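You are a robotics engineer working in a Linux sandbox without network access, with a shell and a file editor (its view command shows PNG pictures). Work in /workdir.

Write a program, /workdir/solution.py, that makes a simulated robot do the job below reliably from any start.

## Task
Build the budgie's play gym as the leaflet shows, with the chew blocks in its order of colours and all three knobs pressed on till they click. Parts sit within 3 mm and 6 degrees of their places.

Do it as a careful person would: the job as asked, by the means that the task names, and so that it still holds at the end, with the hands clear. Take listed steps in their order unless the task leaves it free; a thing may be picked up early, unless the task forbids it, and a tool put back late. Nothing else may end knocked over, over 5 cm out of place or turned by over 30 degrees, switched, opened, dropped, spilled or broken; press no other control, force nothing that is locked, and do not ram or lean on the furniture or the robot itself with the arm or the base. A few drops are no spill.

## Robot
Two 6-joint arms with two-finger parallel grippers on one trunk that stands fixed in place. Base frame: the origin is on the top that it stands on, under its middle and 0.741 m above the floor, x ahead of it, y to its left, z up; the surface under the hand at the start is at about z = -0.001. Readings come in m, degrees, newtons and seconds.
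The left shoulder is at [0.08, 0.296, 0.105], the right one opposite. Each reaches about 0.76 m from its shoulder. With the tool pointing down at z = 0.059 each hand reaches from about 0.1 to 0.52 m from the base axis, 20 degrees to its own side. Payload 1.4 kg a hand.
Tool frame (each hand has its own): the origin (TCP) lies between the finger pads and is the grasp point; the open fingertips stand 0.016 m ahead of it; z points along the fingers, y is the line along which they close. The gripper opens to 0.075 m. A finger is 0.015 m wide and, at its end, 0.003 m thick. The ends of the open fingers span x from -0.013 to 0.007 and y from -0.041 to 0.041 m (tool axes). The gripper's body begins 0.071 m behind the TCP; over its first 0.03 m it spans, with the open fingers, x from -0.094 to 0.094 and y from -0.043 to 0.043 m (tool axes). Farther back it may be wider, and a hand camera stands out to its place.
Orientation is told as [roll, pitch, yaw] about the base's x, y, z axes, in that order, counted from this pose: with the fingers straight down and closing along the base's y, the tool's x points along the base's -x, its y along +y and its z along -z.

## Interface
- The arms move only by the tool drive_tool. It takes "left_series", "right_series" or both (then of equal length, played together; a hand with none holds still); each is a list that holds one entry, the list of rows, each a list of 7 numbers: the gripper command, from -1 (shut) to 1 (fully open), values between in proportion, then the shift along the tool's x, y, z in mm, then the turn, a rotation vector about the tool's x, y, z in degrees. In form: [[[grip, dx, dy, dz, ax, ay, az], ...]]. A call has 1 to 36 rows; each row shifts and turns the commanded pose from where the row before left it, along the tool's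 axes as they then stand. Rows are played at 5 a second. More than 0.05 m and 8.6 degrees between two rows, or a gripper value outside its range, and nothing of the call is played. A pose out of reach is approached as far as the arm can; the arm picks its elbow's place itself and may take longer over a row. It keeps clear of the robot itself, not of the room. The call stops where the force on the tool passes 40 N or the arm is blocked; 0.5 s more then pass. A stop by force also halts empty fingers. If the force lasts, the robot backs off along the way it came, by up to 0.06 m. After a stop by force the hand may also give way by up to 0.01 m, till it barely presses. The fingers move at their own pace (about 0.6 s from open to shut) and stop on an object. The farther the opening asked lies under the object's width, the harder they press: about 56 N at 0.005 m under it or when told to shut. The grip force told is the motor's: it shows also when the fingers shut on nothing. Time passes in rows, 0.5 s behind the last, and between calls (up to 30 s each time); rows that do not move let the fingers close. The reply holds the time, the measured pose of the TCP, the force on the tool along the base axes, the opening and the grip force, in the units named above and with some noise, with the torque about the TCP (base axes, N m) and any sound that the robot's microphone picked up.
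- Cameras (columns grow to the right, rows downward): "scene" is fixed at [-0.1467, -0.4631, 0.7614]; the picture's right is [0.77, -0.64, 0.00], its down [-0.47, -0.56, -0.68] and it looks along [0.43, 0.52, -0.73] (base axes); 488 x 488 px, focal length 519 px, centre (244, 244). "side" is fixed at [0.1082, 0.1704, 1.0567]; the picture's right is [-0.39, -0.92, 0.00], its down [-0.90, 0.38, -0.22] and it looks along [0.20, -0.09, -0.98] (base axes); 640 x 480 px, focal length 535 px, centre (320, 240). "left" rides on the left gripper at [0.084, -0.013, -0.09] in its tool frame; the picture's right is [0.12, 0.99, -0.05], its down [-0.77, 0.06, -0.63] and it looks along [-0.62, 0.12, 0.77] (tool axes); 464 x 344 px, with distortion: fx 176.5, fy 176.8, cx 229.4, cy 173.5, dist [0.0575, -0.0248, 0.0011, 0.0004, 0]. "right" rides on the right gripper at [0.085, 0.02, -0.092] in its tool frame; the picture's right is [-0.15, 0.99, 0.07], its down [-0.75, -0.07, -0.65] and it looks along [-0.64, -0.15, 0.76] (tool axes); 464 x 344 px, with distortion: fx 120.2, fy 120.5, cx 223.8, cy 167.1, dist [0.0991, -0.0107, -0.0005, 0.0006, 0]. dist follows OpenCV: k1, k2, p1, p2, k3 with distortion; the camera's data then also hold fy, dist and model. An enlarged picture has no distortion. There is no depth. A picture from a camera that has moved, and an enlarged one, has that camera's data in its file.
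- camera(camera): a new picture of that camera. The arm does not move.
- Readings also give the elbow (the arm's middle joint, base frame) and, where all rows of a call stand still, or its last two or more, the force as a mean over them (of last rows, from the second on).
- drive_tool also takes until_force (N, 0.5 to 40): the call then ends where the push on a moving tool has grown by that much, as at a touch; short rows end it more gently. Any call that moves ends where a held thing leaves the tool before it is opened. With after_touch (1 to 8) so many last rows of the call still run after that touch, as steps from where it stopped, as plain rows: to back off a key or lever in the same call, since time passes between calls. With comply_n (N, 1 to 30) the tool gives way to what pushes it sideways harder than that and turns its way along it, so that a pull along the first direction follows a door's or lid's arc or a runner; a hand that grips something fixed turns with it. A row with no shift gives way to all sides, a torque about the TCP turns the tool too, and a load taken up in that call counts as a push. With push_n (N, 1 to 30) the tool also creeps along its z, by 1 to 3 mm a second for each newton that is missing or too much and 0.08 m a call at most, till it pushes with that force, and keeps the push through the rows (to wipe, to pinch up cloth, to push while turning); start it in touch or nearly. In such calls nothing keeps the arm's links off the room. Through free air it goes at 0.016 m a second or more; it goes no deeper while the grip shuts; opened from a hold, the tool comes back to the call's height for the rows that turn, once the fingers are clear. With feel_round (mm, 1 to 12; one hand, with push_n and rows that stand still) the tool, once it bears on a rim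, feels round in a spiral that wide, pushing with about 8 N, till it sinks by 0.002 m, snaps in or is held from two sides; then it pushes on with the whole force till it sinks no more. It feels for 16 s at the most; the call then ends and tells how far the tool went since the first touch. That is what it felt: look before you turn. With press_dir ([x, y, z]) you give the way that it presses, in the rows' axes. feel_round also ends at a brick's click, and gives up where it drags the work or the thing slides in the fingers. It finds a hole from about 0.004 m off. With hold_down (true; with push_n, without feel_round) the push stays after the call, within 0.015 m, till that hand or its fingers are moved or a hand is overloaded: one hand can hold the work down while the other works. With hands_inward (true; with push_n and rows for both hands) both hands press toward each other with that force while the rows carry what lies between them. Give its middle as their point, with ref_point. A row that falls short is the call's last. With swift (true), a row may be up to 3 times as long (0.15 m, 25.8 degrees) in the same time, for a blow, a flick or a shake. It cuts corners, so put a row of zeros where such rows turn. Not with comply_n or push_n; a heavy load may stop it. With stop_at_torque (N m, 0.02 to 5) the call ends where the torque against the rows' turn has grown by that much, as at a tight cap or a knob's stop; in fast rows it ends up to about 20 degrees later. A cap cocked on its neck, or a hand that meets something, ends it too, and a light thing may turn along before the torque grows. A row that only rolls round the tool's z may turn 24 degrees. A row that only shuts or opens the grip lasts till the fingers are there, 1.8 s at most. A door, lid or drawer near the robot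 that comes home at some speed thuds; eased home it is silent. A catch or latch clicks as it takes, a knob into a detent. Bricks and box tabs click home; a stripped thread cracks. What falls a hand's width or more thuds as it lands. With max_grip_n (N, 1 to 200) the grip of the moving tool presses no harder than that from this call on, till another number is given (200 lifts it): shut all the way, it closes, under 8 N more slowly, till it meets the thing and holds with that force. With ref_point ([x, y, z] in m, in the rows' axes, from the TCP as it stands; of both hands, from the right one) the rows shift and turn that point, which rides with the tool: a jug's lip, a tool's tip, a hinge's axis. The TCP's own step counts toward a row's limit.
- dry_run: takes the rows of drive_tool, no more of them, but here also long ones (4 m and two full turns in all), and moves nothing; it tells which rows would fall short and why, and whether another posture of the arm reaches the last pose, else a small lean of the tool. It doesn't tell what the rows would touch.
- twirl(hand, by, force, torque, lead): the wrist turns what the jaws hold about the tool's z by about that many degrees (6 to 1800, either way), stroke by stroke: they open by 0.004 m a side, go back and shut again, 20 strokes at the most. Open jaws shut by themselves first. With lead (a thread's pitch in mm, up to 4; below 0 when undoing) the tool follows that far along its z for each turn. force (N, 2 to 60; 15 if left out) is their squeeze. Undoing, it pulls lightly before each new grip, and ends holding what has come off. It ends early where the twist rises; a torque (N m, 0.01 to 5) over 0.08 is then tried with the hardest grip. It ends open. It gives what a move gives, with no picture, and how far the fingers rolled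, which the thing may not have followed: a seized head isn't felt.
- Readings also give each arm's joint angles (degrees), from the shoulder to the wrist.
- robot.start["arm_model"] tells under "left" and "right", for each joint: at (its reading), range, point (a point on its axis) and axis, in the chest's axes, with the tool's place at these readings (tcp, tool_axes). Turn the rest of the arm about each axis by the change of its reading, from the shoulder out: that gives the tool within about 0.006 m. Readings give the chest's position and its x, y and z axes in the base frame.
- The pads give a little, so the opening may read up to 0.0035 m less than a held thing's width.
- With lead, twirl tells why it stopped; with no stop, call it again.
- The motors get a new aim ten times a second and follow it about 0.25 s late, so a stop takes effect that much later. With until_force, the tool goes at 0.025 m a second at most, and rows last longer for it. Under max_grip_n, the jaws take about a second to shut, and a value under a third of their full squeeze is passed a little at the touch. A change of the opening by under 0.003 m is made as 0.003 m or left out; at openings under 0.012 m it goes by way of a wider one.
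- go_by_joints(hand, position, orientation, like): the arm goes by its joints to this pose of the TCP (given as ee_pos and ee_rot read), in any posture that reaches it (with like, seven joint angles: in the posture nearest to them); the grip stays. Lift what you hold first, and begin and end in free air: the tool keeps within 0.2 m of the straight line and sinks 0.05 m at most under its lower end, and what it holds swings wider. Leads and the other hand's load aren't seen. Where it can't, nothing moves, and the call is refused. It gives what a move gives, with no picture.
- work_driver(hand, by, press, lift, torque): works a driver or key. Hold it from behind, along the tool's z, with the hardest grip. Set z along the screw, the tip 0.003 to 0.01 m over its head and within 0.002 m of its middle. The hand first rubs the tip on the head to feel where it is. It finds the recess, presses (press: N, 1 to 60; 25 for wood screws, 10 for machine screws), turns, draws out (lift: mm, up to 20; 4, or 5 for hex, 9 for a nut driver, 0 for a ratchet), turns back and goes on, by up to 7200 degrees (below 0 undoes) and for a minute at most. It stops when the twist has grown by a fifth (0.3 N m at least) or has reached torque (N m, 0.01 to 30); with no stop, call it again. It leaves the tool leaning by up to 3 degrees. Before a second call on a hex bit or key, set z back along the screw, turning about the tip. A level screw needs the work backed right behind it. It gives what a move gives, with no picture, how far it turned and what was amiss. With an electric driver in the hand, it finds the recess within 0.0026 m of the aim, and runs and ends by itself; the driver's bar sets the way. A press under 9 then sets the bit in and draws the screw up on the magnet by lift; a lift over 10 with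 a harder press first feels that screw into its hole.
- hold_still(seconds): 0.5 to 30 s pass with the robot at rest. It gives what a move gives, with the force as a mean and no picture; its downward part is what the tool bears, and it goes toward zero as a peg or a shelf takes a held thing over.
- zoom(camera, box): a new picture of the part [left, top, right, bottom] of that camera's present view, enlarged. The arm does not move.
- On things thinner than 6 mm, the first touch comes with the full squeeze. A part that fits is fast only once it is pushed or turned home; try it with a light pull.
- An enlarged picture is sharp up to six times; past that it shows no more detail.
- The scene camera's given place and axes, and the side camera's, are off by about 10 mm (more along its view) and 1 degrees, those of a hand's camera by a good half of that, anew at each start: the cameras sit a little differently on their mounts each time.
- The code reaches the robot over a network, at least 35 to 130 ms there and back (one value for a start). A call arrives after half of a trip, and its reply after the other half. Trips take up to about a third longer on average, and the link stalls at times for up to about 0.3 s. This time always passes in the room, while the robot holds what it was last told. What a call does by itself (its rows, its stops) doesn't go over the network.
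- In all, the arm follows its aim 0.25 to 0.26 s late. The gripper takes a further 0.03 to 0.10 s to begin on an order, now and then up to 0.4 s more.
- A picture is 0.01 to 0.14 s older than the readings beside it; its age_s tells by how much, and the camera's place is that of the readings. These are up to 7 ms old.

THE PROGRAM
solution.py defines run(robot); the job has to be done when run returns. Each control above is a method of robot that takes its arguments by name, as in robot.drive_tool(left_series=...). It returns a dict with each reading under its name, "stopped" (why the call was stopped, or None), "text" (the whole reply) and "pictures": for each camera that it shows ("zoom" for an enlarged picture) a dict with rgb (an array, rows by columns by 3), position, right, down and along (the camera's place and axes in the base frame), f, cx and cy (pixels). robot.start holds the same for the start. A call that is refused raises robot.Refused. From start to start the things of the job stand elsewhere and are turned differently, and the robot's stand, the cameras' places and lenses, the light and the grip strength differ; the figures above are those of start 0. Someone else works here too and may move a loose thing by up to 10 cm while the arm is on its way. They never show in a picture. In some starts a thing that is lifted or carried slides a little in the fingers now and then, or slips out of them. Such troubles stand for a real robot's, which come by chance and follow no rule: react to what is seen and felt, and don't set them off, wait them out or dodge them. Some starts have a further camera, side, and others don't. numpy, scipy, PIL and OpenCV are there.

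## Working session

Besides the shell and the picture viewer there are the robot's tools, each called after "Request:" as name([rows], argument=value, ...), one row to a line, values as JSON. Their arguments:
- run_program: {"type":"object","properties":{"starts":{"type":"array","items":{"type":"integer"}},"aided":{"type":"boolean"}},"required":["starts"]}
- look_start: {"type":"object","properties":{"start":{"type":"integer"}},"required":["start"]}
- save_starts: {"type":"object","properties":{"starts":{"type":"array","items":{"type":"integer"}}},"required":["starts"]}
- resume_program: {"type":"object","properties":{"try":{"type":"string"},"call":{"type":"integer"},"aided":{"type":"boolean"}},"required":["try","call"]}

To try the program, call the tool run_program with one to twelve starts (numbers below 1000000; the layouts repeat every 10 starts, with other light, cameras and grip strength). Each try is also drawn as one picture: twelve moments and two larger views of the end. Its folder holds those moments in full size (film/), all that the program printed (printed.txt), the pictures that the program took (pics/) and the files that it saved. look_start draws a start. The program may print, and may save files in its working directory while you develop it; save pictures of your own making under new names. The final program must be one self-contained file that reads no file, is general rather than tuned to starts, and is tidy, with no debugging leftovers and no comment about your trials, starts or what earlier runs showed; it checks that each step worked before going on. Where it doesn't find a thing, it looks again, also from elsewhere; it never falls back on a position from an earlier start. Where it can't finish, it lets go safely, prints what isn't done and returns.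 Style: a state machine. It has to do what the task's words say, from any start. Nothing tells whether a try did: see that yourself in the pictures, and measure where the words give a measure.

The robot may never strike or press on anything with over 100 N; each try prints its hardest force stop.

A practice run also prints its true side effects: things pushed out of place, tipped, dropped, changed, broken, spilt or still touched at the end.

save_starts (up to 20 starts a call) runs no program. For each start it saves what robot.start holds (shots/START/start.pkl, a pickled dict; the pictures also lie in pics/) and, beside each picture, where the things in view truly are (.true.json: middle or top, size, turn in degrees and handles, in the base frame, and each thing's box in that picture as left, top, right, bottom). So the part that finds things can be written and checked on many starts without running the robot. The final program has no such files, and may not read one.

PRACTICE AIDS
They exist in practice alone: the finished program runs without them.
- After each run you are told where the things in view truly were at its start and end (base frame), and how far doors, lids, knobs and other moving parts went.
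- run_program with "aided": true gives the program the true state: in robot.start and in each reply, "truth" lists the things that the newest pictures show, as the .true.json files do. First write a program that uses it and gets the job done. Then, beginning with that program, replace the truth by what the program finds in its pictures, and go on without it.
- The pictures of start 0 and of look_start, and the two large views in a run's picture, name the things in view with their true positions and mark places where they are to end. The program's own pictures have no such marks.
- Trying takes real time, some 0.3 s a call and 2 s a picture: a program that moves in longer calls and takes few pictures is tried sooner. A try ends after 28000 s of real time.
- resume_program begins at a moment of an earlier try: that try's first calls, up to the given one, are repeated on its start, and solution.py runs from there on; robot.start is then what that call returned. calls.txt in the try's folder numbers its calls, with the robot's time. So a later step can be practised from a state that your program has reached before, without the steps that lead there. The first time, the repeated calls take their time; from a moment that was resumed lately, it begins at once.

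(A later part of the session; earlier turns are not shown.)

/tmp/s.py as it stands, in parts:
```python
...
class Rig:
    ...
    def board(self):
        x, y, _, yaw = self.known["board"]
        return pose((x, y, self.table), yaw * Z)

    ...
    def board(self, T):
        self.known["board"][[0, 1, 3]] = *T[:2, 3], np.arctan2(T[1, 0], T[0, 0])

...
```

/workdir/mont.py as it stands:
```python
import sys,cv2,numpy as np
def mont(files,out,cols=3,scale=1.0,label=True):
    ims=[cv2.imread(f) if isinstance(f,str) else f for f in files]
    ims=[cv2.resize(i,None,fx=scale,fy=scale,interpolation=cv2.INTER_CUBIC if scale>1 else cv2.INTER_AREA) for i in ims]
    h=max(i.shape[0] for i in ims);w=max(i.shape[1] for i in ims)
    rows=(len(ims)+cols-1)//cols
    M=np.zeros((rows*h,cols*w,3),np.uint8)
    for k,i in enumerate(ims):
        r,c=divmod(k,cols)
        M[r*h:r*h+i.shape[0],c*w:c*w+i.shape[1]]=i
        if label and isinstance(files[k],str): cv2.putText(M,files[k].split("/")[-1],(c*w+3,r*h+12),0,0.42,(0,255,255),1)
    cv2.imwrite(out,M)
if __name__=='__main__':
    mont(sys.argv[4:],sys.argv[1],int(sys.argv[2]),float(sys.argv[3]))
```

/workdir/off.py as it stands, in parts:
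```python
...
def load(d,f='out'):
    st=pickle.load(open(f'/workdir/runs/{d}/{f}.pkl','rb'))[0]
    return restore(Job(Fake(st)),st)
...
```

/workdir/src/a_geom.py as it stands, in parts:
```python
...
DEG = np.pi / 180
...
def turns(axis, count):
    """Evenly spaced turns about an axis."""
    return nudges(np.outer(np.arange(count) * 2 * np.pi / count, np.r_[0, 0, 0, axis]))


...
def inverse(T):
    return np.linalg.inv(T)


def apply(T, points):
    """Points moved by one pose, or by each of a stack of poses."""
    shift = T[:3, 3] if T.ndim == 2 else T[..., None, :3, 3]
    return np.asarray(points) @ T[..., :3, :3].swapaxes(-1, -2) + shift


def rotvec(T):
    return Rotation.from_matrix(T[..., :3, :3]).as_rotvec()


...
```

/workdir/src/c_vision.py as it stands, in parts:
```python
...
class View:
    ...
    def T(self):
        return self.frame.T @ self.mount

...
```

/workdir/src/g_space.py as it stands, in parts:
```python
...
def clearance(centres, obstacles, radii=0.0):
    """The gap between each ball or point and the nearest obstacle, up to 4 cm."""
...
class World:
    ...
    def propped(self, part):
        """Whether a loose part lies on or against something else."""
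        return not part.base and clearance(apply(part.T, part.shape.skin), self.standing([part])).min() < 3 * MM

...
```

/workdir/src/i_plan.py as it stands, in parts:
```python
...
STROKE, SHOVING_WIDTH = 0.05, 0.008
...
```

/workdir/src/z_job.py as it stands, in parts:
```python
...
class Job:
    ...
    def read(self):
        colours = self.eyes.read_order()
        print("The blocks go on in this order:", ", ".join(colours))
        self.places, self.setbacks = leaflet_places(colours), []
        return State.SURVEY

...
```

```bash
cd /workdir && cat src/k_fitter.py
```

```text
# ---------------------------------------------------------------- handling parts

HOVER, ENTRY = 0.0045, 0.007
SHOULDER_JOINT, FINE_JOINTS = 1, [1, 3, 4, 5]
WIGGLE = turns(Z, 6)[:, :3, 0]
HOOK_WEIGHTS = np.array([1, 1, 0.3, 0.01, 0.04, 0.04])


class Fitter:
    def __init__(self, gauge, planner):
        self.gauge, self.planner, self.world = gauge, planner, gauge.world

    def vantage(self, arm, T):
        """Joint angles a little way back from a tool pose, with the hand as clear of things as it can be."""
        ups, backs = corners((0, 0.015, 0.03), (0.03, 0.045, 0.06), [0]).T[:2]
        q = joints_for(arm.hand, np.array([shifted(T, up * Z) @ pose(-back * Z) for up, back in zip(ups, backs)]))
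        gaps = self.world.gaps(arm, q, arm.opening, self.world.obstacles())[0]
        return q[np.argmax(np.minimum(gaps, 0.022) - 0.1 * ups - 0.05 * backs - (arm.room(q) < DEG))]

    def sight(self, arm, part, off):
        """Measures a part that is about to be picked up."""
        expected = part.T
        if not (self.gauge.group(arm, part.base, part.box, off).share(part) > 0.42 if part.base else self.gauge.loose(arm, part, off)):
            part.T = expected
            raise Lost(part.base or part)
        moved = offset(part.T, expected, part.shape.middle)
        log('  moved',moved/spread(1,1))
        if norm(moved[:3]) > 14 * MM or norm(moved[3:]) > 10 * DEG:
            raise Setback(f"the {part.name} has moved")

    def close_in(self, arm, T):
        """Brings the open fingers to a pose. Where they stay to one side of it, they draw back and aim past it."""
        aim = T
        for attempt in range(3):
            miss = (inverse(T) @ arm.T)[:3, 3]
            if attempt and norm(miss[:2]) > 3 * MM:
                aim = aim @ pose(-0.6 * miss * [1, 1, 0])
                arm.glide(aim @ pose(-0.01 * Z), aim)
            elif norm(miss) > 1.6 * MM:
                arm.glide(aim)
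        if norm(offset(arm.T, T)[:3]) > 9 * MM:
            raise Setback("the fingers did not get round the part")

    def pick(self, plan):
        arm, part, to_tool = plan.arm, plan.part, inverse(plan.hold)
        arm.opening = plan.grip.width + PICK_SLACK
        self.world.go(arm, self.vantage(arm, part.T @ to_tool))
        self.sight(arm, part, 6)
        arm.glide(part.T @ to_tool @ pose(-STANDOFF * Z), part.T @ to_tool)
        self.sight(arm, part, 1.5)
        self.close_in(arm, part.T @ to_tool)
        log('  settled',twist(inverse(part.T@to_tool)@arm.T)/spread(1,1))
        arm.grip(0)
        log('  width %.1f of %.1f'%(arm.width*1e3,plan.grip.width*1e3))
        if abs(arm.width + MM - plan.grip.width) > 3 * MM:
            arm.grip(plan.grip.width + PICK_SLACK)
            raise Setback(f"the fingers missed the {part.name}")
        arm.held, arm.hold, arm.first_hold, part.base, part.seat = part, plan.hold, plan.hold, None, None
        arm.glide(shifted(arm.T, self.planner.rise(part, part.T) * Z))
        self.check_hold(arm)

    def shove(self, part):
        """Pushes a part that can't be gripped where it lies a little way over the table."""
        arm, poses = self.planner.shove(part)
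        on_part, arm.opening = inverse(part.T) @ poses, SHOVING_WIDTH
        self.world.go(arm, self.vantage(arm, poses[1]))
        self.sight(arm, part, 6)
        arm.glide(*part.T @ on_part[:2])
        arm.glide(*part.T @ on_part[2:], speed=0.04)
        stroke = unit(poses[-1, :3, 3] - poses[-2, :3, 3])
        arm.glide(shifted(arm.T, -0.01 * stroke), shifted(arm.T, 0.04 * Z - 0.01 * stroke))
        part.T = shifted(part.T, STROKE * stroke)

    def check_hold(self, arm, views=()):
        """Measures the held part, and tells whether it is seen and whether it still sits about as it did."""
        before = arm.hold
        seen = self.gauge.hold(arm, views)
        log('  hold',seen,twist(arm.hold@inverse(before))/spread(1,1))
        return seen, norm(rotvec(arm.hold @ inverse(before))) < 4 * DEG

    def costs(self, arm, berth):
        return self.planner.rate(arm, arm.held, berth, arm.hold[None], np.array([arm.width]), RELEASE_SLACK)[0]

    def carry(self, arm, berth):
        """Takes the held part to the outer end of the berth's best way, and returns that way's number."""
        for _ in range(3):
            costs = self.costs(arm, berth)
            if feasible := np.isfinite(costs).any():
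                self.world.go(arm, joints_for(arm.hand, berth.ways[costs.argmin(), -1] @ inverse(arm.hold)))
            if self.check_hold(arm)[1] and feasible:
                return costs.argmin()
        raise Setback(f"the {arm.held.name} sits badly in the fingers")

    def measure(self, arm, place, off=0):
        """Measures the held part against its place. Only the swing may have turned in the fingers, since it is steered by its hooks."""
        part, board = arm.held, self.world.board
        points = apply(shifted(goal_of(self.world, place), place.depth * self.world.scale * MM * Z), part.shape.box)
        if "post" in place.name:
            points[:, 2] = np.minimum(points[:, 2], points[:, 2].min() + 0.03)
        else:
            points = np.vstack([points, part.box])
        fit = self.gauge.group(arm, board, points, off)
        needed = [below.part for below in place.supports if off or "knob" in place.name]
        if self.gauge.agreement(fit, arm, board) < 0.47 or any(map(fit.lacks, needed)):
            raise Lost(board)
        if fit.share(part) < 0.66:
            seen, steady = self.check_hold(arm, [view for view, body in fit.pairs if body is part])
            if not seen or not (steady or part.name == "swing"):
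                raise Setback(f"the {part.name} is not seen to sit in the fingers as it did")

    def look(self, arm, place, number, off=0):
        """Measures, and returns one of the held part's ways to its place."""
        self.measure(arm, place, off)
        log('  seen',offset(arm.held.T,self.planner.berth_in(place, arm.held).ways[number][0])/spread(1,1),TRUE(arm.held))
        return self.planner.berth_in(place, arm.held).ways[number]

    def trim(self, arm, mouth):
        """The turns of the shoulder and the wrist that bring the held part to a pose, and by how much
        it would miss if the shoulder alone turned."""
        part = arm.held
        foot = np.r_[part.middle[:2], part.box[:, 2].min()]
        levers = np.r_[1, 1, 1, 0.02, 0.02, 0.7 * norm((part.box - foot)[:, :2]).max()]
        wanted = -offset(part.T, mouth, apply(inverse(part.T), foot)) * levers
        J, change = jacobian(arm.hand, arm.q, foot) * levers[:, None], np.zeros(6)
        change[FINE_JOINTS] = np.linalg.lstsq(J[:, FINE_JOINTS], wanted, rcond=None)[0]
        return change, norm((wanted - J[:, SHOULDER_JOINT] * wanted[2] / J[2, SHOULDER_JOINT])[[0, 1, 5]])

    def dip(self, arm, q, distance):
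        """The joint angles with the shoulder alone turned till the held part is so much lower."""
        return q - np.eye(6)[SHOULDER_JOINT] * distance / jacobian(arm.hand, q, arm.held.middle)[2, SHOULDER_JOINT]

    def aim(self, arm, place, number, way, bias):
        """Lines the part up just over its place. The big joints move in jerks, so the wrist makes the last corrections."""
        for attempt in range(5):
            hover = self.dip(arm, joints_for(arm.hand, shifted(way[1], bias) @ inverse(arm.hold)), -HOVER)
            for _ in range(2):
                if np.any(np.abs(hover - arm.q)[:3] > 0.45 * DEG) or arm.held.T[2, 3] < way[1, 2, 3] + 1.5 * MM:
                    arm.glide(tool_pose(arm.hand, hover))
            for _ in range(4 if attempt else 0):
                change, miss = self.trim(arm, shifted(way[1], bias))
                if miss > 0.5 * MM:
                    arm.flex(change[3:])
            way = self.look(arm, place, number)
            log('  miss %.2f'%(1e3*self.trim(arm, shifted(way[1], bias))[1]))
            if self.trim(arm, shifted(way[1], bias))[1] < (0.55 + 0.15 * attempt) * MM:
                break
        return way

    def enter(self, arm, way):
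        """Lowers the part into the mouth of its place, rocking it lightly if it stays on the rim."""
        part = arm.held
        commands = arm.commands_for(np.linspace(arm.q, self.dip(arm, arm.q, part.T[2, 3] - way[1, 2, 3] + ENTRY), 5)[1:])[0]
        arm.play(commands)
        log('  entered',offset(part.T,way[1])/spread(1,1))
        if part.T[2, 3] > way[1, 2, 3] - 3 * MM:
            arm.lean(commands[-1], part.middle, [*(2 * WIGGLE), *(3 * WIGGLE[::-1] - 2 * Z), -Z], 1)
            log('  rocked',offset(part.T,way[1])/spread(1,1))
        return part.T[2, 3] < way[1, 2, 3] - 3 * MM

    def push_home(self, arm, place, number, way):
        """Slides the part down to its seat, and tells whether it got there. A block settles the last bit by itself."""
        part = arm.held
        seat = shifted(way[0], offset(part.T, way[0])[:3] * [0.5, 0.5, 0])
        path = arm.paced(arm.line(seat @ inverse(arm.hold)), 0.04)
        commands = arm.commands_for(path)[0]
        for rows in np.array_split(np.arange(len(path)), 1 + int((part.T[2, 3] - seat[2, 3]) / 0.02)):
            arm.play(commands[rows])
            log('  down',offset(part.T,way[0])/spread(1,1))
            if arm.T[2, 3] > tool_pose(arm.hand, path[rows[-1]])[2, 3] + 0.015:
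                return False
        for push, rock in ((3, WIGGLE[:0]), (7, 1.5 * WIGGLE), (14, 2 * WIGGLE[::-1])):
            arm.lean(commands[-1], part.middle, [*(rock - push * Z), -push * Z])
            log('  pushed',offset(part.T,way[0])/spread(1,1))
            arm.relax()
            if -self.look(arm, place, number)[0, 2, 3] + part.T[2, 3] < (4.5 if part.name == "block" and push > 3 else 2) * MM:
                return True
        return False

    def press_on(self, arm, place, number, way):
        """Presses a knob that sits on its pin harder and harder, and tells whether it clicked."""
        part, clicked = arm.held, arm.clicked
        arm.relax()
        way = self.look(arm, place, number)
        sunk = way[1, 2, 3] - part.T[2, 3]
        if sunk < 2 * MM or norm(offset(part.T, way[1])[:2]) > max(2 * MM, 0.6 * sunk):
            return False
        rest = arm.command
        for push in range(4, 40, 4):
            before = part.middle
            if not clicked:
                arm.lean(rest, part.middle, [-push * Z], 3)
                clicked = arm.clicked
                log('  pushed',push,offset(part.T,way[0])/spread(1,1),arm.reply[arm.hand+'_contact_force'],TRUE(part))
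            if norm(part.middle - before) > 9 * MM:
                break
        arm.relax()
        self.look(arm, place, number)
        return clicked

    def insert(self, arm, place):
        part = arm.held
        number = self.carry(arm, self.planner.berth_in(place, part))
        way = self.look(arm, place, number, 4)
        for bias in (0 * Z, 0 * Z, *(1.5 * MM * turns(Z, 4)[[0, 2, 1, 3], :3, 0])):
            way = self.aim(arm, place, number, way, bias)
            if self.enter(arm, way) and (self.press_on if "knob" in place.name else self.push_home)(arm, place, number, way):
                return self.leave(arm, part, place, number)
            arm.relax()
            arm.glide(shifted(arm.T, (way[1, 2, 3] + HOVER - part.T[2, 3]) * Z))
        raise Setback(f"the {part.name} would not go in")

    def steer(self, arm, place, stations, tolerance=3 * MM):
        """Takes the swing through poses on the board, and sets its hooks true at the last."""
        swing, board, hooks = arm.held, self.world.board, pose(HOOK_SEAT * self.world.scale * MM * Z)

        def miss():
            return twist(inverse(board.T @ stations[-1] @ hooks) @ swing.T @ hooks)

        for attempt in range(3):
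            if not attempt or norm(miss()[:3]) > 5 * MM:
                arm.glide(*board.T @ (stations[-1:] if attempt else stations) @ inverse(arm.hold), speed=0.05)
            for _ in range(3):
                if norm(miss() * HOOK_WEIGHTS) > tolerance:
                    arm.correct(swing.T @ hooks, miss(), HOOK_WEIGHTS)
            self.measure(arm, place)
            log('  stage',miss()/spread(1,1),self.hooked(swing,place),TRUE(swing),TRUE(place.under.part))
            if norm(miss() * HOOK_WEIGHTS) < 1.5 * tolerance and norm(miss()[:3]) < 5 * MM:
                break

    def hooked(self, swing, place):
        """Whether the beam lies within both of the swing's hooks."""
        size = self.world.scale * MM
        beam = apply(inverse(swing.T) @ place.under.part.T, np.outer((-WIRE_SPAN, WIRE_SPAN), size * X)) / size
        log('  hooked',(beam - HOOK_SEAT * Z)[:,1:].ravel())
        return bool(np.all(np.abs(beam - HOOK_SEAT * Z)[:, 1:] < 6.5))

    def way_on_board(self, place, swing, number):
        return inverse(self.world.board.T) @ self.planner.berth_in(place, swing).ways[number]

    def hook_on(self, arm, place, number, way):
        """Brings the swing's hooks round the beam and lets it down. The frame gives when they touch it, so the way
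        is only laid anew while they are clear of it."""
        swing = arm.held
        self.steer(arm, place, way[-1:])
        self.steer(arm, place, way[PASSING:-1][::-1])
        self.steer(arm, place, way[UNHOOKED:PASSING][::-1], 2 * MM)
        for bias in (0, 2 * MM, -2 * MM):
            way, station = self.way_on_board(place, swing, number), HOOKED
            self.steer(arm, place, way[[AT_TIPS]] @ pose(-bias * Y), 1.5 * MM)
            self.steer(arm, place, way[[HOOKED]] @ pose(-bias * Y))
            while station and self.hooked(swing, place):
                station -= 1
                self.steer(arm, place, way[[station]], 2 * MM if station else MM)
            if self.hooked(swing, place):
                return
            self.steer(arm, place, way[station:UNHOOKED + 1])
        raise Setback("the swing's hooks would not go round the beam")

    def unhook(self, arm, swing, place, way):
        """Takes the swing back the way it came, looking at each station."""
        nearest = norm(apply(self.world.board.T @ way, swing.shape.box) - swing.box).mean(1).argmin()
        for station in way[nearest:]:
            with suppress(Setback):
                if arm.held:
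                    self.steer(arm, place, station[None])
        if not arm.held:
            raise Lost(swing)

    def hang(self, arm, place):
        """Hangs the swing. Once its hooks are round the beam it is let go, whatever else is amiss."""
        swing = arm.held
        number = self.carry(arm, self.planner.berth_in(place, swing))
        self.measure(arm, place, 4)
        way = self.way_on_board(place, swing, number)
        try:
            self.hook_on(arm, place, number, way)
        except Setback:
            log('  trouble',sys.exception())
            if not self.hooked(swing, place):
                self.unhook(arm, swing, place, way)
                raise
        self.leave(arm, swing, place, number)

    def let_go(self, arm):
        """Opens the fingers as far as they have room, and draws them away."""
        widths = arm.width + MM + RELEASE_SLACK * np.array([1, 1.7, 2.5])
        gaps = self.world.gaps(arm, np.tile(arm.q, (3, 1)), widths, self.world.obstacles())[0]
        arm.held = None
        arm.grip(widths[gaps > min(gaps[0] - 0.1 * MM, 5 * MM)].max())
        self.withdraw(arm)

    def withdraw(self, arm):
        arm.glide(arm.T @ pose(-STANDOFF * Z), tool_pose(arm.hand, self.vantage(arm, arm.T)))

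    def back_off(self, arm):
        """Gets a hand out from among things: backward with open fingers, or straight up with any part but the swing,
        whose hooks could catch on the beam."""
        arm.relax()
        if arm.held and arm.held.name != "swing":
            arm.glide(shifted(arm.T, self.planner.rise(arm.held, arm.held.T) * Z))
        elif not arm.held and min(self.world.gaps(arm, arm.q[None], arm.width, self.world.obstacles())) < 0.015:
            self.world.travel(arm, self.vantage(arm, arm.T))

    def leave(self, arm, part, place, number):
        """Lets go of a part in its place and checks that it stays there."""
        self.let_go(arm)
        if not self.confirm(part, place, number, None if part.name == "swing" else arm):
            raise Setback(f"the {part.name} did not stay in its place")

    def confirm(self, part, place, number=0, arm=None):
        """Looks whether a part sits in a place, and if so counts it as fitted. Else it is loose or lost."""
        host = place.hosts[0][0].part if len(place.hosts) == 1 else self.world.board
        part.T = goal_of(self.world, place) @ part.kind.symmetries[number % len(part.kind.symmetries)]
        seen = self.gauge.on_seat(part, self.world.board, Link(part, PLAY.get(part.name, SNUG), host), arm)
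        if seen and (part.in_place or part.name == "swing"):
            place.part = part
        else:
            part.base, part.seat = None, None
        return place.part is part

    def reach_for(self, part, shift=0 * X):
        """Takes open fingers near a fitted part and measures it. Returns the plan to touch it."""
        plan = self.planner.touch(part, part.home @ pose(shift))
        log('  touch',plan.cost,plan.arm.hand)
        if plan.cost > 14:
            raise Setback(f"there is no room to set the {part.name} true")
        plan.arm.opening = plan.grip.width + PICK_SLACK + 4 * MM
        self.world.go(plan.arm, self.vantage(plan.arm, part.home @ pose(shift) @ inverse(plan.hold)))
        self.sight(plan.arm, part, 5)
        return plan

    def square(self, block):
        """Turns a block square to the board by closing the fingers on it."""
        plan = self.reach_for(block)
        arm, to_tool = plan.arm, inverse(plan.hold)
        arm.glide(block.home @ to_tool @ pose(-STANDOFF * Z), block.home @ to_tool)
        self.sight(arm, block, 1.5)
        self.close_in(arm, block.home @ to_tool)
        arm.grip(plan.grip.width - 3 * MM)
        self.let_go(arm)

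    def sway(self):
        """Where along the board the top of the swing's frame stands. It gives a little when it is pushed."""
        return apply(inverse(self.world.board.T), [part.middle for part in self.world.parts if part.name == "red knob"])[:, 0].mean()

    def centre(self, swing):
        """Slides the swing to the beam's middle: the fingers straddle the beam between the hooks and push one along.
        From there the camera can't tell higher from farther, so the swing's height is kept as it was last measured."""
        swing.seat = Link(swing, SLIDING, swing.seat.parent, swing.seat.mean @ pose(swing.deviation[2] * Z))
        way = -np.sign(swing.deviation[0]) * X
        plan = self.reach_for(swing, 0.02 * way)
        arm, opening = plan.arm, plan.arm.opening
        stations = nudges(np.outer(np.arange(0, 0.04, 0.5 * MM), np.r_[way, 0, 0, 0])) @ inverse(plan.hold)
        centres, radii, _ = arm.balls(joints_for(arm.hand, swing.T @ stations), plan.grip.width)
        to_tool = stations[np.argmax(clearance(centres, [swing], radii).min(1) < 4 * MM)]
        arm.glide(swing.T @ to_tool @ pose(-STANDOFF * Z), swing.T @ to_tool)
        self.sight(arm, swing, 1.5)
        self.close_in(arm, swing.T @ to_tool)
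        at_rest = self.sway()
        arm.grip(plan.grip.width)
        for _ in range(8):
            self.sight(arm, swing, 0)
            off = swing.deviation[0] - self.sway() + at_rest
            log('  centring %.1f %.1f'%(off*1e3,self.sway()*1e3),swing.deviation/spread(1,1),offset(arm.T,swing.T@to_tool)/spread(1,1),TRUE(swing),TRUEX())
            if off * way[0] > -0.7 * MM:
                break
            arm.correct(shifted(swing.T, arm.T[:3, 3] - swing.T[:3, 3]), np.clip(off, -3 * MM, 3 * MM) * np.eye(6)[0], HOOK_WEIGHTS)
        arm.grip(opening)
        self.withdraw(arm)

    def set_down(self, arm, spot=None):
        """Lays the held part on the table, at the spot if that suits the way it is held, and as low as the fingertips allow."""
        part, offers = arm.held, []
        for drop, T in itertools.product((0, 7 * MM), [spot] * (spot is not None) + [*self.planner.free_places(part)]):
            offers.append((self.costs(arm, berth := self.planner.berth_at(part, shifted(T, drop * Z))).min() + 2 * drop / MM, berth))
            if offers[-1][0] < 6:
                break
        if not offers:
            raise Setback("there is no free place on the table")
        self.lay(arm, min(offers, key=lambda offer: offer[0])[1])

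    def lay(self, arm, berth):
        part = arm.held
        T = berth.ways[self.carry(arm, berth), 0]
        commands = arm.commands_for(arm.paced(arm.line(T @ inverse(arm.hold)), 0.04))[0]
        arm.play(commands)
        arm.lean(commands[-1], part.middle, [-1.5 * Z])
        arm.relax()
        part.T = T
        self.let_go(arm)

    def lower(self, arm):
        """Lets the held part down onto whatever lies under it."""
        drops = np.arange(0, 0.5, MM)
        points = apply(arm.held.T, arm.held.shape.skin) - drops[:, None, None] * Z
        gaps = np.minimum(clearance(points, self.world.obstacles()), points[..., 2] - self.world.rig.table).min(1)
        arm.glide(shifted(arm.T, -drops[np.argmax(gaps < MM)] * Z))
        self.let_go(arm)
```

```bash
cd /workdir && cat drops.py hooks.py off.py stub.sh ev.sh; cat lib.py
```

```text
def arm_drops(plan):
    """plan: list of (place name, base name, (x,y) mm on base); job ends after the last one is fitted."""
    todo=list(plan);_fit=Job.fit
    def fit(self):
        if todo and self.place.name==todo[0][0]:
            name,base,xy=todo.pop(0);w=self.world;arm=self.plan.arm;part=arm.held
            self.fitter.carry(arm,self.planner.berth_in(self.place,part))
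            target=w.on(getattr(w,base),*xy,0)[:3,3]
            for up in np.arange(0.04,0.3,0.01):
                T=shifted(arm.T,np.r_[(target-part.middle)[:2],w.rig.table+up-part.box[:,2].min()])
                q=joints_for(arm.hand,T)
                if w.gaps(arm,q[None],0.05,w.obstacles(),True)[0][0]>0.012 and arm.room(q[None])[0]>DEG:
                    w.go(arm,q);break
            log('DROP',name,base,xy,up)
            arm.held=None;arm.grip(arm.width+0.025);arm.grip(arm.width)
            raise Lost(part)
        last=not todo and all(p.T is not None and not self.world.propped(p) for p in self.world.parts if p is not self.plan.part)
        r=_fit(self)
        return r
    Job.fit=fit
def force_turn():
    _c=Job.choose;done=[]
    def choose(self):
        r=_c(self)
        if r is State.PICK and self.place.name=='swing' and not done:
            done.append(1);return State.TURN_OVER
        return r
    Job.choose=choose
import os
T0=time.time();LOG=[];NF=[0]
os.makedirs('fits',exist_ok=True)
def overlay(view,bodies,others=(),fit=None):
    im=view.rgb[:,:,::-1].copy()
    for b in bodies:
        if b.T is None: continue
        l=outline(view,b,others,count=160)
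        for p in l.pixels: cv2.circle(im,tuple(np.rint(p*8).astype(int)),6,(255,255,0),-1,cv2.LINE_AA,3)
    return im
_fit=Fit.__init__
def fit_init(self,pairs,links,others=(),*a,**k):
    _fit(self,pairs,links,others,*a,**k)
    who=sys._getframe(1).f_code.co_name
    if who in('take_in_rack','take_in_leaflet','trace_swing','second_views','find_fallen'): return
    NF[0]+=1
    views=list(dict.fromkeys(v for v,b in pairs));bodies=list(dict.fromkeys(b for v,b in pairs))
    txt=' '.join('%s%.0f'%(b.name.split()[-1][:2],100*self.share(b)) for b in bodies)
    if who=='identify' and self.share(bodies[0])<0.45: return
    log('  fit',NF[0],who,txt)
    for i,v in enumerate(views):
        im=overlay(v,[b for vv,b in pairs if vv is v],others)
        cv2.putText(im,'%d %s'%(NF[0],txt),(3,14),0,.45,(0,255,255),1)
        cv2.imwrite('fits/%04d_%d.jpg'%(NF[0],i),im,[cv2.IMWRITE_JPEG_QUALITY,88])
Fit.__init__=fit_init
LF=open('log.txt','w');CLK=[0,0]
FF=open('follow.txt','w')
def log(*a):
    if a[0] is None: return print(a[1],*['%.3f'%x for x in a[2:]],file=FF,flush=True)
    print('%4d %6.1f'%(CLK[1],CLK[0]),*a,file=LF,flush=True)
class Spy:
    def __init__(s,robot,side=True):
        s._r=robot;s.start=dict(robot.start);s.Refused=robot.Refused
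        if not side: s.start['pictures']={k:v for k,v in s.start['pictures'].items() if k!='side'}
        s.truth=robot.start.get('truth')
    def __getattr__(s,n):
        def f(**k):
            r=getattr(s._r,n)(**k);CLK[1]+=1;CLK[0]=r.get('clock',CLK[0])
            if r.get('truth'): DEV['truth']=r['truth'];jumps(r['truth'])
            if 'heard' in r['text']: log('SOUND',r.get('heard'))
            if r.get('stopped'): log('STOPPED',r['stopped'])
            return r
        return f
exec(open('/workdir/ckpt.py').read())
def CHECKPOINT(job,st):
    if st is State.CHOOSE:
        pickle.dump((state(job),DEV.get('truth'),CLK),open('ck%d.pkl'%CLK[1],'wb'));return 'ck%d'%CLK[1]
    return ''
NM={'play gym board':'board','top beam':'beam','yellow swing':'swing','ladder rung':'rung','treat cup':'cup'}
DEV={}
def TRUE(part):
    tr=DEV.get('truth');w=DEV['job'].world
    if not tr: return ''
    tb=[t for t in tr if t['name']=='play gym board']
    if not tb: return ''
    B=pose(tb[0]['centre'],Z*tb[0]['yaw']*DEG)@pose(-15*w.scale*MM*Z)
    mine=apply(inverse(w.board.T),part.middle)
    c=[(apply(inverse(B),t['centre'])-mine,t['tilt']) for t in tr if NM.get(t['name'],t['name'])==part.name or t['name']=='%s chew %s'%(part.colour,part.name)]
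    if not c: return ''
    e,tilt=min(c,key=lambda e:norm(e[0]))
    return 'T%s %s'%((w.board.T[:3,:3]@e*1e3).round(0),tilt)

def dev(robot,src=None,side=None):
    n=int(os.getcwd().split('start')[-1])
    if src:
        st,_,clk=pickle.load(open('/workdir/runs/%s_start%d/%s.pkl'%(src[0],n,src[1] if isinstance(src[1],str) else 'ck%d'%src[1][n]),'rb'))
        CLK[1]=clk[1]
        spy=Spy(robot);spy.start['pictures']=st['lenses']
        DEV['job']=job=restore(Job(spy),st);job.run(State.CHOOSE)
    else:
        DEV['job']=job=Job(Spy(robot,side=n%3==0 if side is None else side));job.run()

KN={}
def jumps(tr):
    job=DEV.get('job')
    if not job or not job.plan: return
    for t in tr:
        c=np.array(t['centre'])
        same=[p for p in job.world.things if NM.get(t['name'],t['name'])==p.name or t['name']=='%s chew %s'%(p.colour,p.name)]
        if not same or any(a.held in same for a in job.arms.values()): continue
        d=min([norm(p.middle-c) for p in same if p.T is not None]+[1])
        k=KN.setdefault(t['name'],[])
        if d>0.014 and min([norm(c-x) for x in k]+[1])>0.01:
            log('MOVED',t['name'],c*1e3,t['tilt'],'by %.0f'%(d*1e3));k.append(c)


def TRUEX():
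    tr=DEV.get('truth')
    if not tr: return ''
    tb=[t for t in tr if t['name']=='play gym board']
    if not tb: return ''
    B=pose(tb[0]['centre'],Z*tb[0]['yaw']*DEG)
    return ' '.join('%s %.1f'%(t['name'][-5:],apply(inverse(B),t['centre'])[0]*1e3) for t in tr if t['name'] in('top beam','yellow swing'))
_read=Job.read
def read_(s):
    st=_read(s);n=int(os.getcwd().split('start')[-1])
    if os.path.exists('/workdir/SHIFT') and n%2: s.rig.known['board'][:2]+=[(.03,-.02),(.004,.001)][n%4//2];log('SHIFTED',s.rig.known['board']*1e3)
    return st
Job.read=read_
_fb=Eyes.follow_board
def fb_(s,c):
    b=s.rig.known['board'].copy();_fb(s,c);log('  followed',(s.rig.known['board']-b)/[MM,MM,MM,DEG])
Eyes.follow_board=fb_

_log=log;FB=[]
def log(*a):
    if a[0]=='FALLEN':
        FB.append((a[3],a[2].T,a[1],a[2],a[4]));return
    if a[0]=='  fallen':
        FB.sort(key=lambda e:-e[0]);s,T,v,p,o=FB[0];keep=p.T;p.T=T;NF[0]+=1
        im=overlay(v,[p],o);g=v.edge_gaps(p.colour).min(0)==0;e=im//2;e[g]=255
        cv2.imwrite('fits/%04d_0.jpg'%NF[0],im);cv2.imwrite('fits/%04d_1.jpg'%NF[0],e)
        pickle.dump((dict(rgb=v.rgb,f=v.f,cx=v.centre[0]+.5,cy=v.centre[1]+.5),v.palette,v.frame.T,v.mount,state(DEV['job']),DEV['job'].world.things.index(p),a[1],DEV.get('truth')),open('fallen%d.pkl'%NF[0],'wb'))
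        a=(*a,'pic',NF[0],*['%.2f'%e[0] for e in FB[:5]],TRUE(p));p.T=keep;FB.clear()
    _log(*a)
import os
os.environ["OMP_NUM_THREADS"]=os.environ["OPENBLAS_NUM_THREADS"]="1"
exec(open('/workdir/lib.py').read())
from mont import mont
import glob,os,pickle,json,sys,time
class Fake:
    def __init__(s,st):
        s.start=dict(pickle.load(open('/workdir/shots/0/start.pkl','rb')));s.start['pictures']=st['lenses']
exec(open('/workdir/ckpt.py').read())
def log(*a): print(*a)
def TRUE(p): return ''
def load(d,f='out'):
    st=pickle.load(open(f'/workdir/runs/{d}/{f}.pkl','rb'))[0]
    return restore(Job(Fake(st)),st)
def pic(f):
    p=json.load(open(f.replace('.png','.json')));p['rgb']=cv2.imread(f)[:,:,::-1].copy();return p
def overlay(view,bodies,others=()):
    im=view.rgb[:,:,::-1].copy()
    for b in bodies:
        if b.T is None: continue
        for p in outline(view,b,others,count=160).pixels: cv2.circle(im,tuple(np.rint(p*8).astype(int)),6,(255,255,0),-1,cv2.LINE_AA,3)
    return im
#!/bin/bash
# stub.sh 'args of dev'
cat > /workdir/solution.py <<EOT
exec(open('/workdir/lib.py').read());exec(open('/workdir/hooks.py').read())
def run(robot): dev(robot,$1)
EOT
#!/bin/bash
grep "DROP\|fallen\|SETBACK\|PLACE\|SHOVE\|SET_DOWN\|TURN_OVER\|SOUND\|STOPPED\|FINAL" runs/$1/log.txt | head -${2:-44} | sed 's/  */ /g;s/^ [0-9]* //;s/ladder //' | cut -c1-110 | tr '\n' ';'; echo
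import glob as _g
for _f in sorted(_g.glob('/workdir/src/*.py')): exec(compile(open(_f).read(),_f,'exec'))
import pickle,time,sys,json
np.set_printoptions(precision=2,suppress=True,linewidth=170)
```

```bash
cd /workdir && for s in 326 328; do echo == $s; grep "DROP\|SETBACK\|PLACE\|STATE CHOOSE\|SHOVE" runs/052_start$s/log.txt | tail -22 | cut -c1-120; done; cat src/g_space.py | sed -n 1,130p
```

```text
== 326
 488  649.0 STATE SHOVE 
 488  649.0 SETBACK the rung is not where it was
 519  681.0 STATE CHOOSE ck519
 519  681.0 PLACE rung left inf 
 519  681.0 STATE SHOVE 
 519  681.0 SETBACK the rung is not where it was
 544  705.7 STATE CHOOSE ck544
 544  705.7 PLACE rung left inf 
 544  705.7 STATE SHOVE 
 544  705.7 SETBACK the rung is not where it was
 578  750.1 STATE CHOOSE ck578
 578  750.1 PLACE rung left inf 
 578  750.1 STATE SHOVE 
 578  750.1 SETBACK the rung is not where it was
 608  784.4 STATE CHOOSE ck608
 608  784.4 PLACE rung left inf 
 608  784.4 STATE SHOVE 
 608  784.4 SETBACK the rung is not where it was
 645  823.5 STATE CHOOSE ck645
 645  823.5 PLACE rung left inf 
 645  823.5 STATE SHOVE 
 645  823.5 SETBACK the rung is not where it was
== 328
 252  334.9 STATE SHOVE 
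 252  334.9 SETBACK the ladder side is not where it was
 280  367.2 STATE CHOOSE ck280
 280  367.2 PLACE ladder side left inf 
 280  367.2 STATE SHOVE 
 280  367.2 SETBACK the ladder side is not where it was
 309  398.6 STATE CHOOSE ck309
 309  398.6 PLACE ladder side left inf 
 309  398.6 STATE SHOVE 
 309  398.6 SETBACK the ladder side is not where it was
 338  429.9 STATE CHOOSE ck338
 338  429.9 PLACE ladder side left inf 
 338  429.9 STATE SHOVE 
 338  429.9 SETBACK the ladder side is not where it was
 367  462.0 STATE CHOOSE ck367
 367  462.0 PLACE ladder side left inf 
 367  462.0 STATE SHOVE 
 367  462.0 SETBACK the ladder side is not where it was
 396  495.0 STATE CHOOSE ck396
 396  495.0 PLACE ladder side left inf 
 396  495.0 STATE SHOVE 
 396  495.0 SETBACK the ladder side is not where it was


# ---------------------------------------------------------------- what stands where, and the ways between

UNSEEN = [Body("unseen", Shape([box_piece((x, 1000), (-1000, 1000), (-50, z))]), UPRIGHT)
          for x, z in ((-100, 70), (290, 115), (370, 215), (500, 290))]
FIXTURES = [Body("pole", POLE, UPRIGHT, margin=3 * MM)] + [Body("foot", ARM_FOOT, pose(ARM_BASE[hand])) for hand in HANDS]
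JOINT_REACH = np.array([0.35, 0.35, 0.3, 0.22, 0.18, 0.1])
RESTS = [(bearing, *reach) for bearing in (30, 50, 70) for reach in ((0.18, 0.3, 42), (0.18, 0.22, 25), (0.28, 0.24, 25))]


def posture(hand, bearing, radius, height, lean):
    """Joint angles for a tool that leans outward; the bearing counts away from the other arm."""
    base = pose(ARM_BASE[hand] * [1, 1, 0], np.sign(ARM_BASE[hand][1]) * bearing * DEG * Z)
    return joints_for(hand, base @ pose((radius, 0, height), (180 - lean) * DEG * Y))


def clearance(centres, obstacles, radii=0.0):
    """The gap between each ball or point and the nearest obstacle, up to 4 cm."""
    flat, radii = centres.reshape(-1, 3).T.copy(), np.broadcast_to(radii, centres.shape[:-1]).ravel()
    gaps, low, high = np.full(len(radii), 0.04), (flat - radii).min(1), (flat + radii).max(1)
    for body in obstacles:
        shape, middle = body.shape, body.middle
        if norm(np.clip(middle, low, high) - middle) < shape.radius + 0.05:
            local = body.T[:3, :3].T @ (flat - middle[:, None])
            near = np.flatnonzero((np.abs(local) - (shape.high - shape.middle + body.margin)[:, None]).max(0) - radii < gaps)
            if len(near):
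                gaps[near] = np.minimum(gaps[near], shape.distance(local[:, near].T + shape.middle) - body.margin - radii[near])
    return gaps.reshape(centres.shape[:-1])


class World:
    def __init__(self, rig, arms):
        self.rig, self.arms = rig, arms
        self.things = [Thing(name, colour) for name, colour in THINGS]
        self.board, self.rack, self.leaflet, self.ball, *self.parts = self.things
        self.rest = {hand: posture(hand, *RESTS[0]) for hand in HANDS}
        self.rescale()

    def rescale(self):
        """Gives the things the kit's size as now known."""
        kinds, self.scale = kit(self.rig.scale), self.rig.scale
        for thing in self.things:
            thing.kind, thing.shape = kinds[thing.name], kinds[thing.name].shape

    def on(self, base, *place):
        """The pose at a place on the board or rack, given in the kit's nominal millimetres."""
        return base.T @ pose(np.multiply(place, self.scale * MM))

    def named(self, name):
        return [part for part in self.parts if part.name == name]

    def riders(self, base):
        return [part for part in self.parts if part.base is base]

    def put(self, thing, T):
        """Gives a thing a new pose, or None if it is lost, and takes along all that it carries."""
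        thing.T = T
        for part in self.parts:
            if part.seat and part.seat.parent is thing:
                self.put(part, None if T is None else T @ part.seat.mean)

    def standing(self, but=()):
        """The things that are found and not in a hand."""
        away = [*but, *(arm.held for arm in self.arms.values())]
        return [thing for thing in self.things if thing.T is not None and thing not in away]

    def propped(self, part):
        """Whether a loose part lies on or against something else."""
        return not part.base and clearance(apply(part.T, part.shape.skin), self.standing([part])).min() < 3 * MM

    def relief(self, centre):
        """A function that tells, for points around a centre, how high over the table the things under them reach."""
        steps, levels = np.arange(-0.3, 0.3, 3 * MM), np.arange(0, 0.11, 2 * MM)
        ground, things = corners(steps + centre[0], steps + centre[1], [self.rig.table]), self.standing()
        tops = np.max([level * (clearance(ground + level * Z, things) < MM) for level in levels], 0).reshape(len(steps), -1)
        return lambda points: tops[tuple(np.rint(np.interp(points[..., k] - centre[k], steps, range(len(steps)))).astype(int) for k in (0, 1))]

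    def settled(self, shape, poses, relief):
        """The poses that a shape tips into when it is let down onto other things in the given level ones.
        Those in which it would tumble off are left out."""
        slopes, tipped = corners(*[np.linspace(-0.7, 0.7, 29)] * 2, [0]), []
        for T in poses:
            skin = apply(T, shape.skin)
            middle, depths = skin.mean(0), self.rig.table + relief(skin) - skin[:, 2]
            rises = (depths - slopes @ (skin - middle).T).max(1)
            if norm(slope := slopes[rises.argmin()]) < 0.69:
                tipped.append(pose(middle + rises.min() * Z, np.cross(slope, Z)) @ shifted(T, -middle))
        return tipped

    def other(self, arm):
        return next(other for other in self.arms.values() if other is not arm)

    def obstacles(self, but=()):
        return self.standing(but) + FIXTURES + (UNSEEN if self.rack.T is None or self.leaflet.T is None else [])

    def surroundings(self, arm, but=()):
        """The obstacles for an arm while the other one rests."""
        return self.obstacles(but) + self.other(arm).bodies(self.rest[self.other(arm).hand])

    def gaps(self, arm, q, width, obstacles, laden=False):
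        """For each set of joint angles, the hand's distance from the nearest obstacle and its height over the table.
        The robot keeps clear of itself by its readings, so near its own body those count as well."""
        centres, radii, apart = arm.balls(q, width, laden)
        from_foot = norm(centres - ARM_BASE[arm.hand] - 0.02 * Z) - 0.08
        gaps = np.minimum(np.minimum(apart, from_foot) - radii, clearance(centres, obstacles, radii)).min(1)
        robot = FIXTURES + [Body("guard", shape, pose(ARM_BASE[owner.hand])) for shape, owner in ((FOOT_GUARD, arm), (SHOULDER_SWEEP, self.other(arm)))]
        near = clearance(centres, robot, radii).min(1) < 0.035
        if near.any():
            as_read, sizes, _ = arm.balls(self.rig.readings(arm.hand, q[near], 1), np.broadcast_to(width, len(q))[near])
            gaps[near] = np.minimum(gaps[near], clearance(as_read, robot, sizes).min(1) - 5 * MM)
        return gaps, (centres[..., 2] - radii).min(1) - self.rig.table

    def travel(self, arm, goal):
        """Takes an arm to the goal's joint angles, the more slowly the nearer it passes to things."""
        if norm((arm.q - goal) * JOINT_REACH) > 0.012:
            route = Route(self, arm, goal)
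            path = route.plan()
            arm.follow(arm.paced(path, np.clip(0.04 + 6 * route.gaps(path[1:]).min(0), 0.05, 0.2)))

    def park(self, arm):
        self.travel(arm, self.rest[arm.hand])

    def go(self, arm, goal):
        self.park(self.other(arm))
        self.travel(arm, goal)


class Route:
    """A way for an arm that keeps clear of everything, the more so away from its ends."""
```

```bash
cd /workdir && cat > sh1.py <<'EOF'
exec(open('off.py').read())
for d,ck,name in (('052_start326','ck578','rung'),('052_start328','ck338','ladder side')):
    job=load(d,ck);w=job.world
    part=[p for p in w.parts if p.name==name and p.T is not None and w.propped(p)][0]
    print(d,'board',w.board.T[:3,3]*1e3,rotvec(w.board.T)/DEG)
    P=inverse(w.board.T)@part.T
    print(P, apply(inverse(w.board.T),part.box).min(0)*1e3,apply(inverse(w.board.T),part.box).max(0)*1e3, w.board.shape.low*1e3 if hasattr(w.board.shape,'low') else '',w.board.shape.high*1e3)
    skin, obstacles = apply(part.T, part.shape.skin), w.obstacles([part])
    for way in turns(Z,16)[:,:3,0]:
        room = clearance(skin + np.linspace(0, STROKE, 6)[:, None, None] * way, obstacles).min(1)
        print(w.board.T[:3,:3].T@way,room*1e3)
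EOF
python3 sh1.py; ls runs/052_start326 runs/052_start326/film | head -40
```

```text
052_start326 board [ 326.36 -191.88   -4.62] [  0.06  -0.25 -97.38]
[[-1.   -0.    0.    0.15]
 [ 0.   -0.    1.   -0.  ]
 [-0.    1.    0.    0.01]
 [ 0.    0.    0.    1.  ]] [143.07 -43.32   0.52] [157.73  42.97  15.3 ] [-143.62  -87.2     3.08] [143.62  87.2   30.78]
[-0.13  0.99 -0.  ] [-0.48 -1.76 -3.04 -4.33 -4.77 -4.8 ]
[-0.5   0.87 -0.  ] [ -0.48  -4.88  -8.34 -10.53 -10.51 -10.49]
[-0.79  0.61 -0.  ] [ -0.48  -6.3  -10.58 -10.57 -10.57 -10.56]
[-0.97  0.26  0.  ] [ -0.48  -8.03 -10.61 -10.62 -10.63 -10.64]
[-0.99 -0.13  0.  ] [ -0.48  -8.3  -10.64 -10.66 -10.69 -10.71]
[-0.87 -0.5   0.  ] [ -0.48  -7.05 -10.66 -10.7  -10.73 -10.76]
[-0.61 -0.79  0.  ] [ -0.48  -4.94 -10.05 -10.71 -10.75 -10.79]
[-0.26 -0.97  0.  ] [ -0.48  -3.09  -4.97  -6.21  -8.81 -10.67]
[ 0.13 -0.99  0.  ] [-0.48  0.81  2.09  3.37  4.66  5.94]
[ 0.5  -0.87  0.  ] [-0.48  4.5   9.49 14.47 19.45 24.43]
[ 0.79 -0.61  0.  ] [-0.48  7.44 15.36 23.28 31.2  39.13]
[ 0.97 -0.26 -0.  ] [-0.48  9.18 18.83 28.48 38.14 40.  ]
[ 0.99  0.13 -0.  ] [-0.48  9.44 19.36 29.28 39.19 40.  ]
[ 0.87  0.5  -0.  ] [-0.48  8.19 16.87 25.54 34.21 40.  ]
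[ 0.61  0.79 -0.  ] [-0.48  5.63 11.73 17.84 23.94 30.05]
[ 0.26  0.97 -0.  ] [-0.48  2.13  4.74  7.35  9.96 12.57]
runs/052_start326:
calls.txt
ck164.pkl
ck180.pkl
ck277.pkl
ck321.pkl
ck340.pkl
ck376.pkl
ck402.pkl
ck449.pkl
ck479.pkl
ck488.pkl
ck519.pkl
ck544.pkl
ck578.pkl
ck608.pkl
ck645.pkl
fallen374.pkl
fallen375.pkl
film
film.png
fits
follow.txt
log.txt
pics
printed.txt
solution.py

runs/052_start326/film:
00_0s.png
01_36s.png
02_60s.png
03_106s.png
04_136s.png
05_198s.png
06_253s.png
07_360s.png
08_445s.png
09_624s.png
10_734s.pngTraceback (most recent call last):
  File "/workdir/sh1.py", line 4, in <module>
    part=[p for p in w.parts if p.name==name and p.T is not None and w.propped(p)][0]
         ~~~~~~~~~~~~~~~~~~~~~~~~~~~~~~~~~~~~~~~~~~~~~~~~~~~~~~~~~~~~~~~~~~~~~~~~~^^^
IndexError: list index out of range
```

```bash
cd /workdir && sed -i 's/ and w.propped(p)\]/ and not p.base]/; s/for d,ck,name in (.*/for d,ck,name in (("052_start328","ck338","ladder side"),):/' sh1.py && python3 sh1.py; python3 - <<'EOF'
import pickle
exec(open('/workdir/off.py').read())
tr=pickle.load(open('/workdir/runs/052_start328/ck338.pkl','rb'))[1]
for t in tr:
    if t['name'] in('ladder side','play gym board'): print(t)
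EOF
ls runs/052_start328/film
```

```text
052_start328 board [376.16 126.87  -0.19] [   0.02    0.21 -109.57]
[[ 1.    0.   -0.05 -0.08]
 [-0.05 -0.   -1.   -0.09]
 [-0.    1.   -0.    0.  ]
 [ 0.    0.    0.    1.  ]] [-137.32 -176.84   -2.36] [-28.55 -89.77   7.55] [-136.08  -82.62    2.92] [136.08  82.62  29.16]
[-0.34  0.94  0.  ] [ 7.15 -1.86 -4.63 -4.65 -4.64 -4.66]
[-0.67  0.74  0.  ] [ 7.15  0.14 -4.61 -4.6  -4.56 -4.57]
[-0.9   0.43 -0.  ] [ 7.15  3.26 -0.24 -3.75 -4.5  -4.47]
[-1.    0.05 -0.  ] [ 7.15  6.9   6.91  6.8   3.48 -6.42]
[-0.94 -0.34 -0.  ] [ 7.15 10.5  14.24 16.25  7.18 -1.8 ]
[-0.74 -0.67 -0.  ] [ 7.15 13.85 19.14 10.46  1.78 -3.77]
[-0.43 -0.9  -0.  ] [ 7.15 16.18 16.94  7.16 -2.29 -3.78]
[-0.05 -1.   -0.  ] [ 7.15 17.13 17.72  8.33 -0.96 -3.2 ]
[ 0.34 -0.94 -0.  ] [ 7.15 16.57 16.61 13.79  6.22 -1.19]
[ 0.67 -0.74 -0.  ] [ 7.15 14.57 13.84  8.32  2.8   0.67]
[ 0.9  -0.43  0.  ] [ 7.15 11.44 10.46  1.94 -2.4  -6.85]
[ 1.   -0.05  0.  ] [ 7.15  7.66  8.17  8.49  1.83 -4.83]
[0.94 0.34 0.  ] [ 7.15  3.81  0.46 -2.89 -4.74 -4.77]
[0.74 0.67 0.  ] [ 7.15  0.45 -4.7  -4.73 -4.76 -4.79]
[0.43 0.9  0.  ] [ 7.15 -1.87 -4.7  -4.73 -4.76 -4.79]
[0.05 1.   0.  ] [ 7.15 -2.82 -4.67 -4.69 -4.73 -4.76]
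{'name': 'play gym board', 'centre': [0.376, 0.131, 0.014], 'size': [0.272, 0.165, 0.029], 'yaw': -109.0, 'tilt': 0, 'foot_top_z': [-0.001, 0.028]}
{'name': 'ladder side', 'centre': [0.39, 0.183, 0.058], 'size': [0.105, 0.01, 0.082], 'yaw': -109.0, 'tilt': 0, 'foot_top_z': [0.017, 0.098]}
{'name': 'ladder side', 'centre': [0.274, 0.25, 0.004], 'size': [0.105, 0.01, 0.082], 'yaw': -112.0, 'tilt': 90, 'foot_top_z': [-0.001, 0.009]}
00_0s.png
01_24s.png
02_47s.png
03_70s.png
04_102s.png
05_135s.png
06_178s.png
07_223s.png
08_283s.png
09_337s.png
10_421s.png
11_505s.png
```

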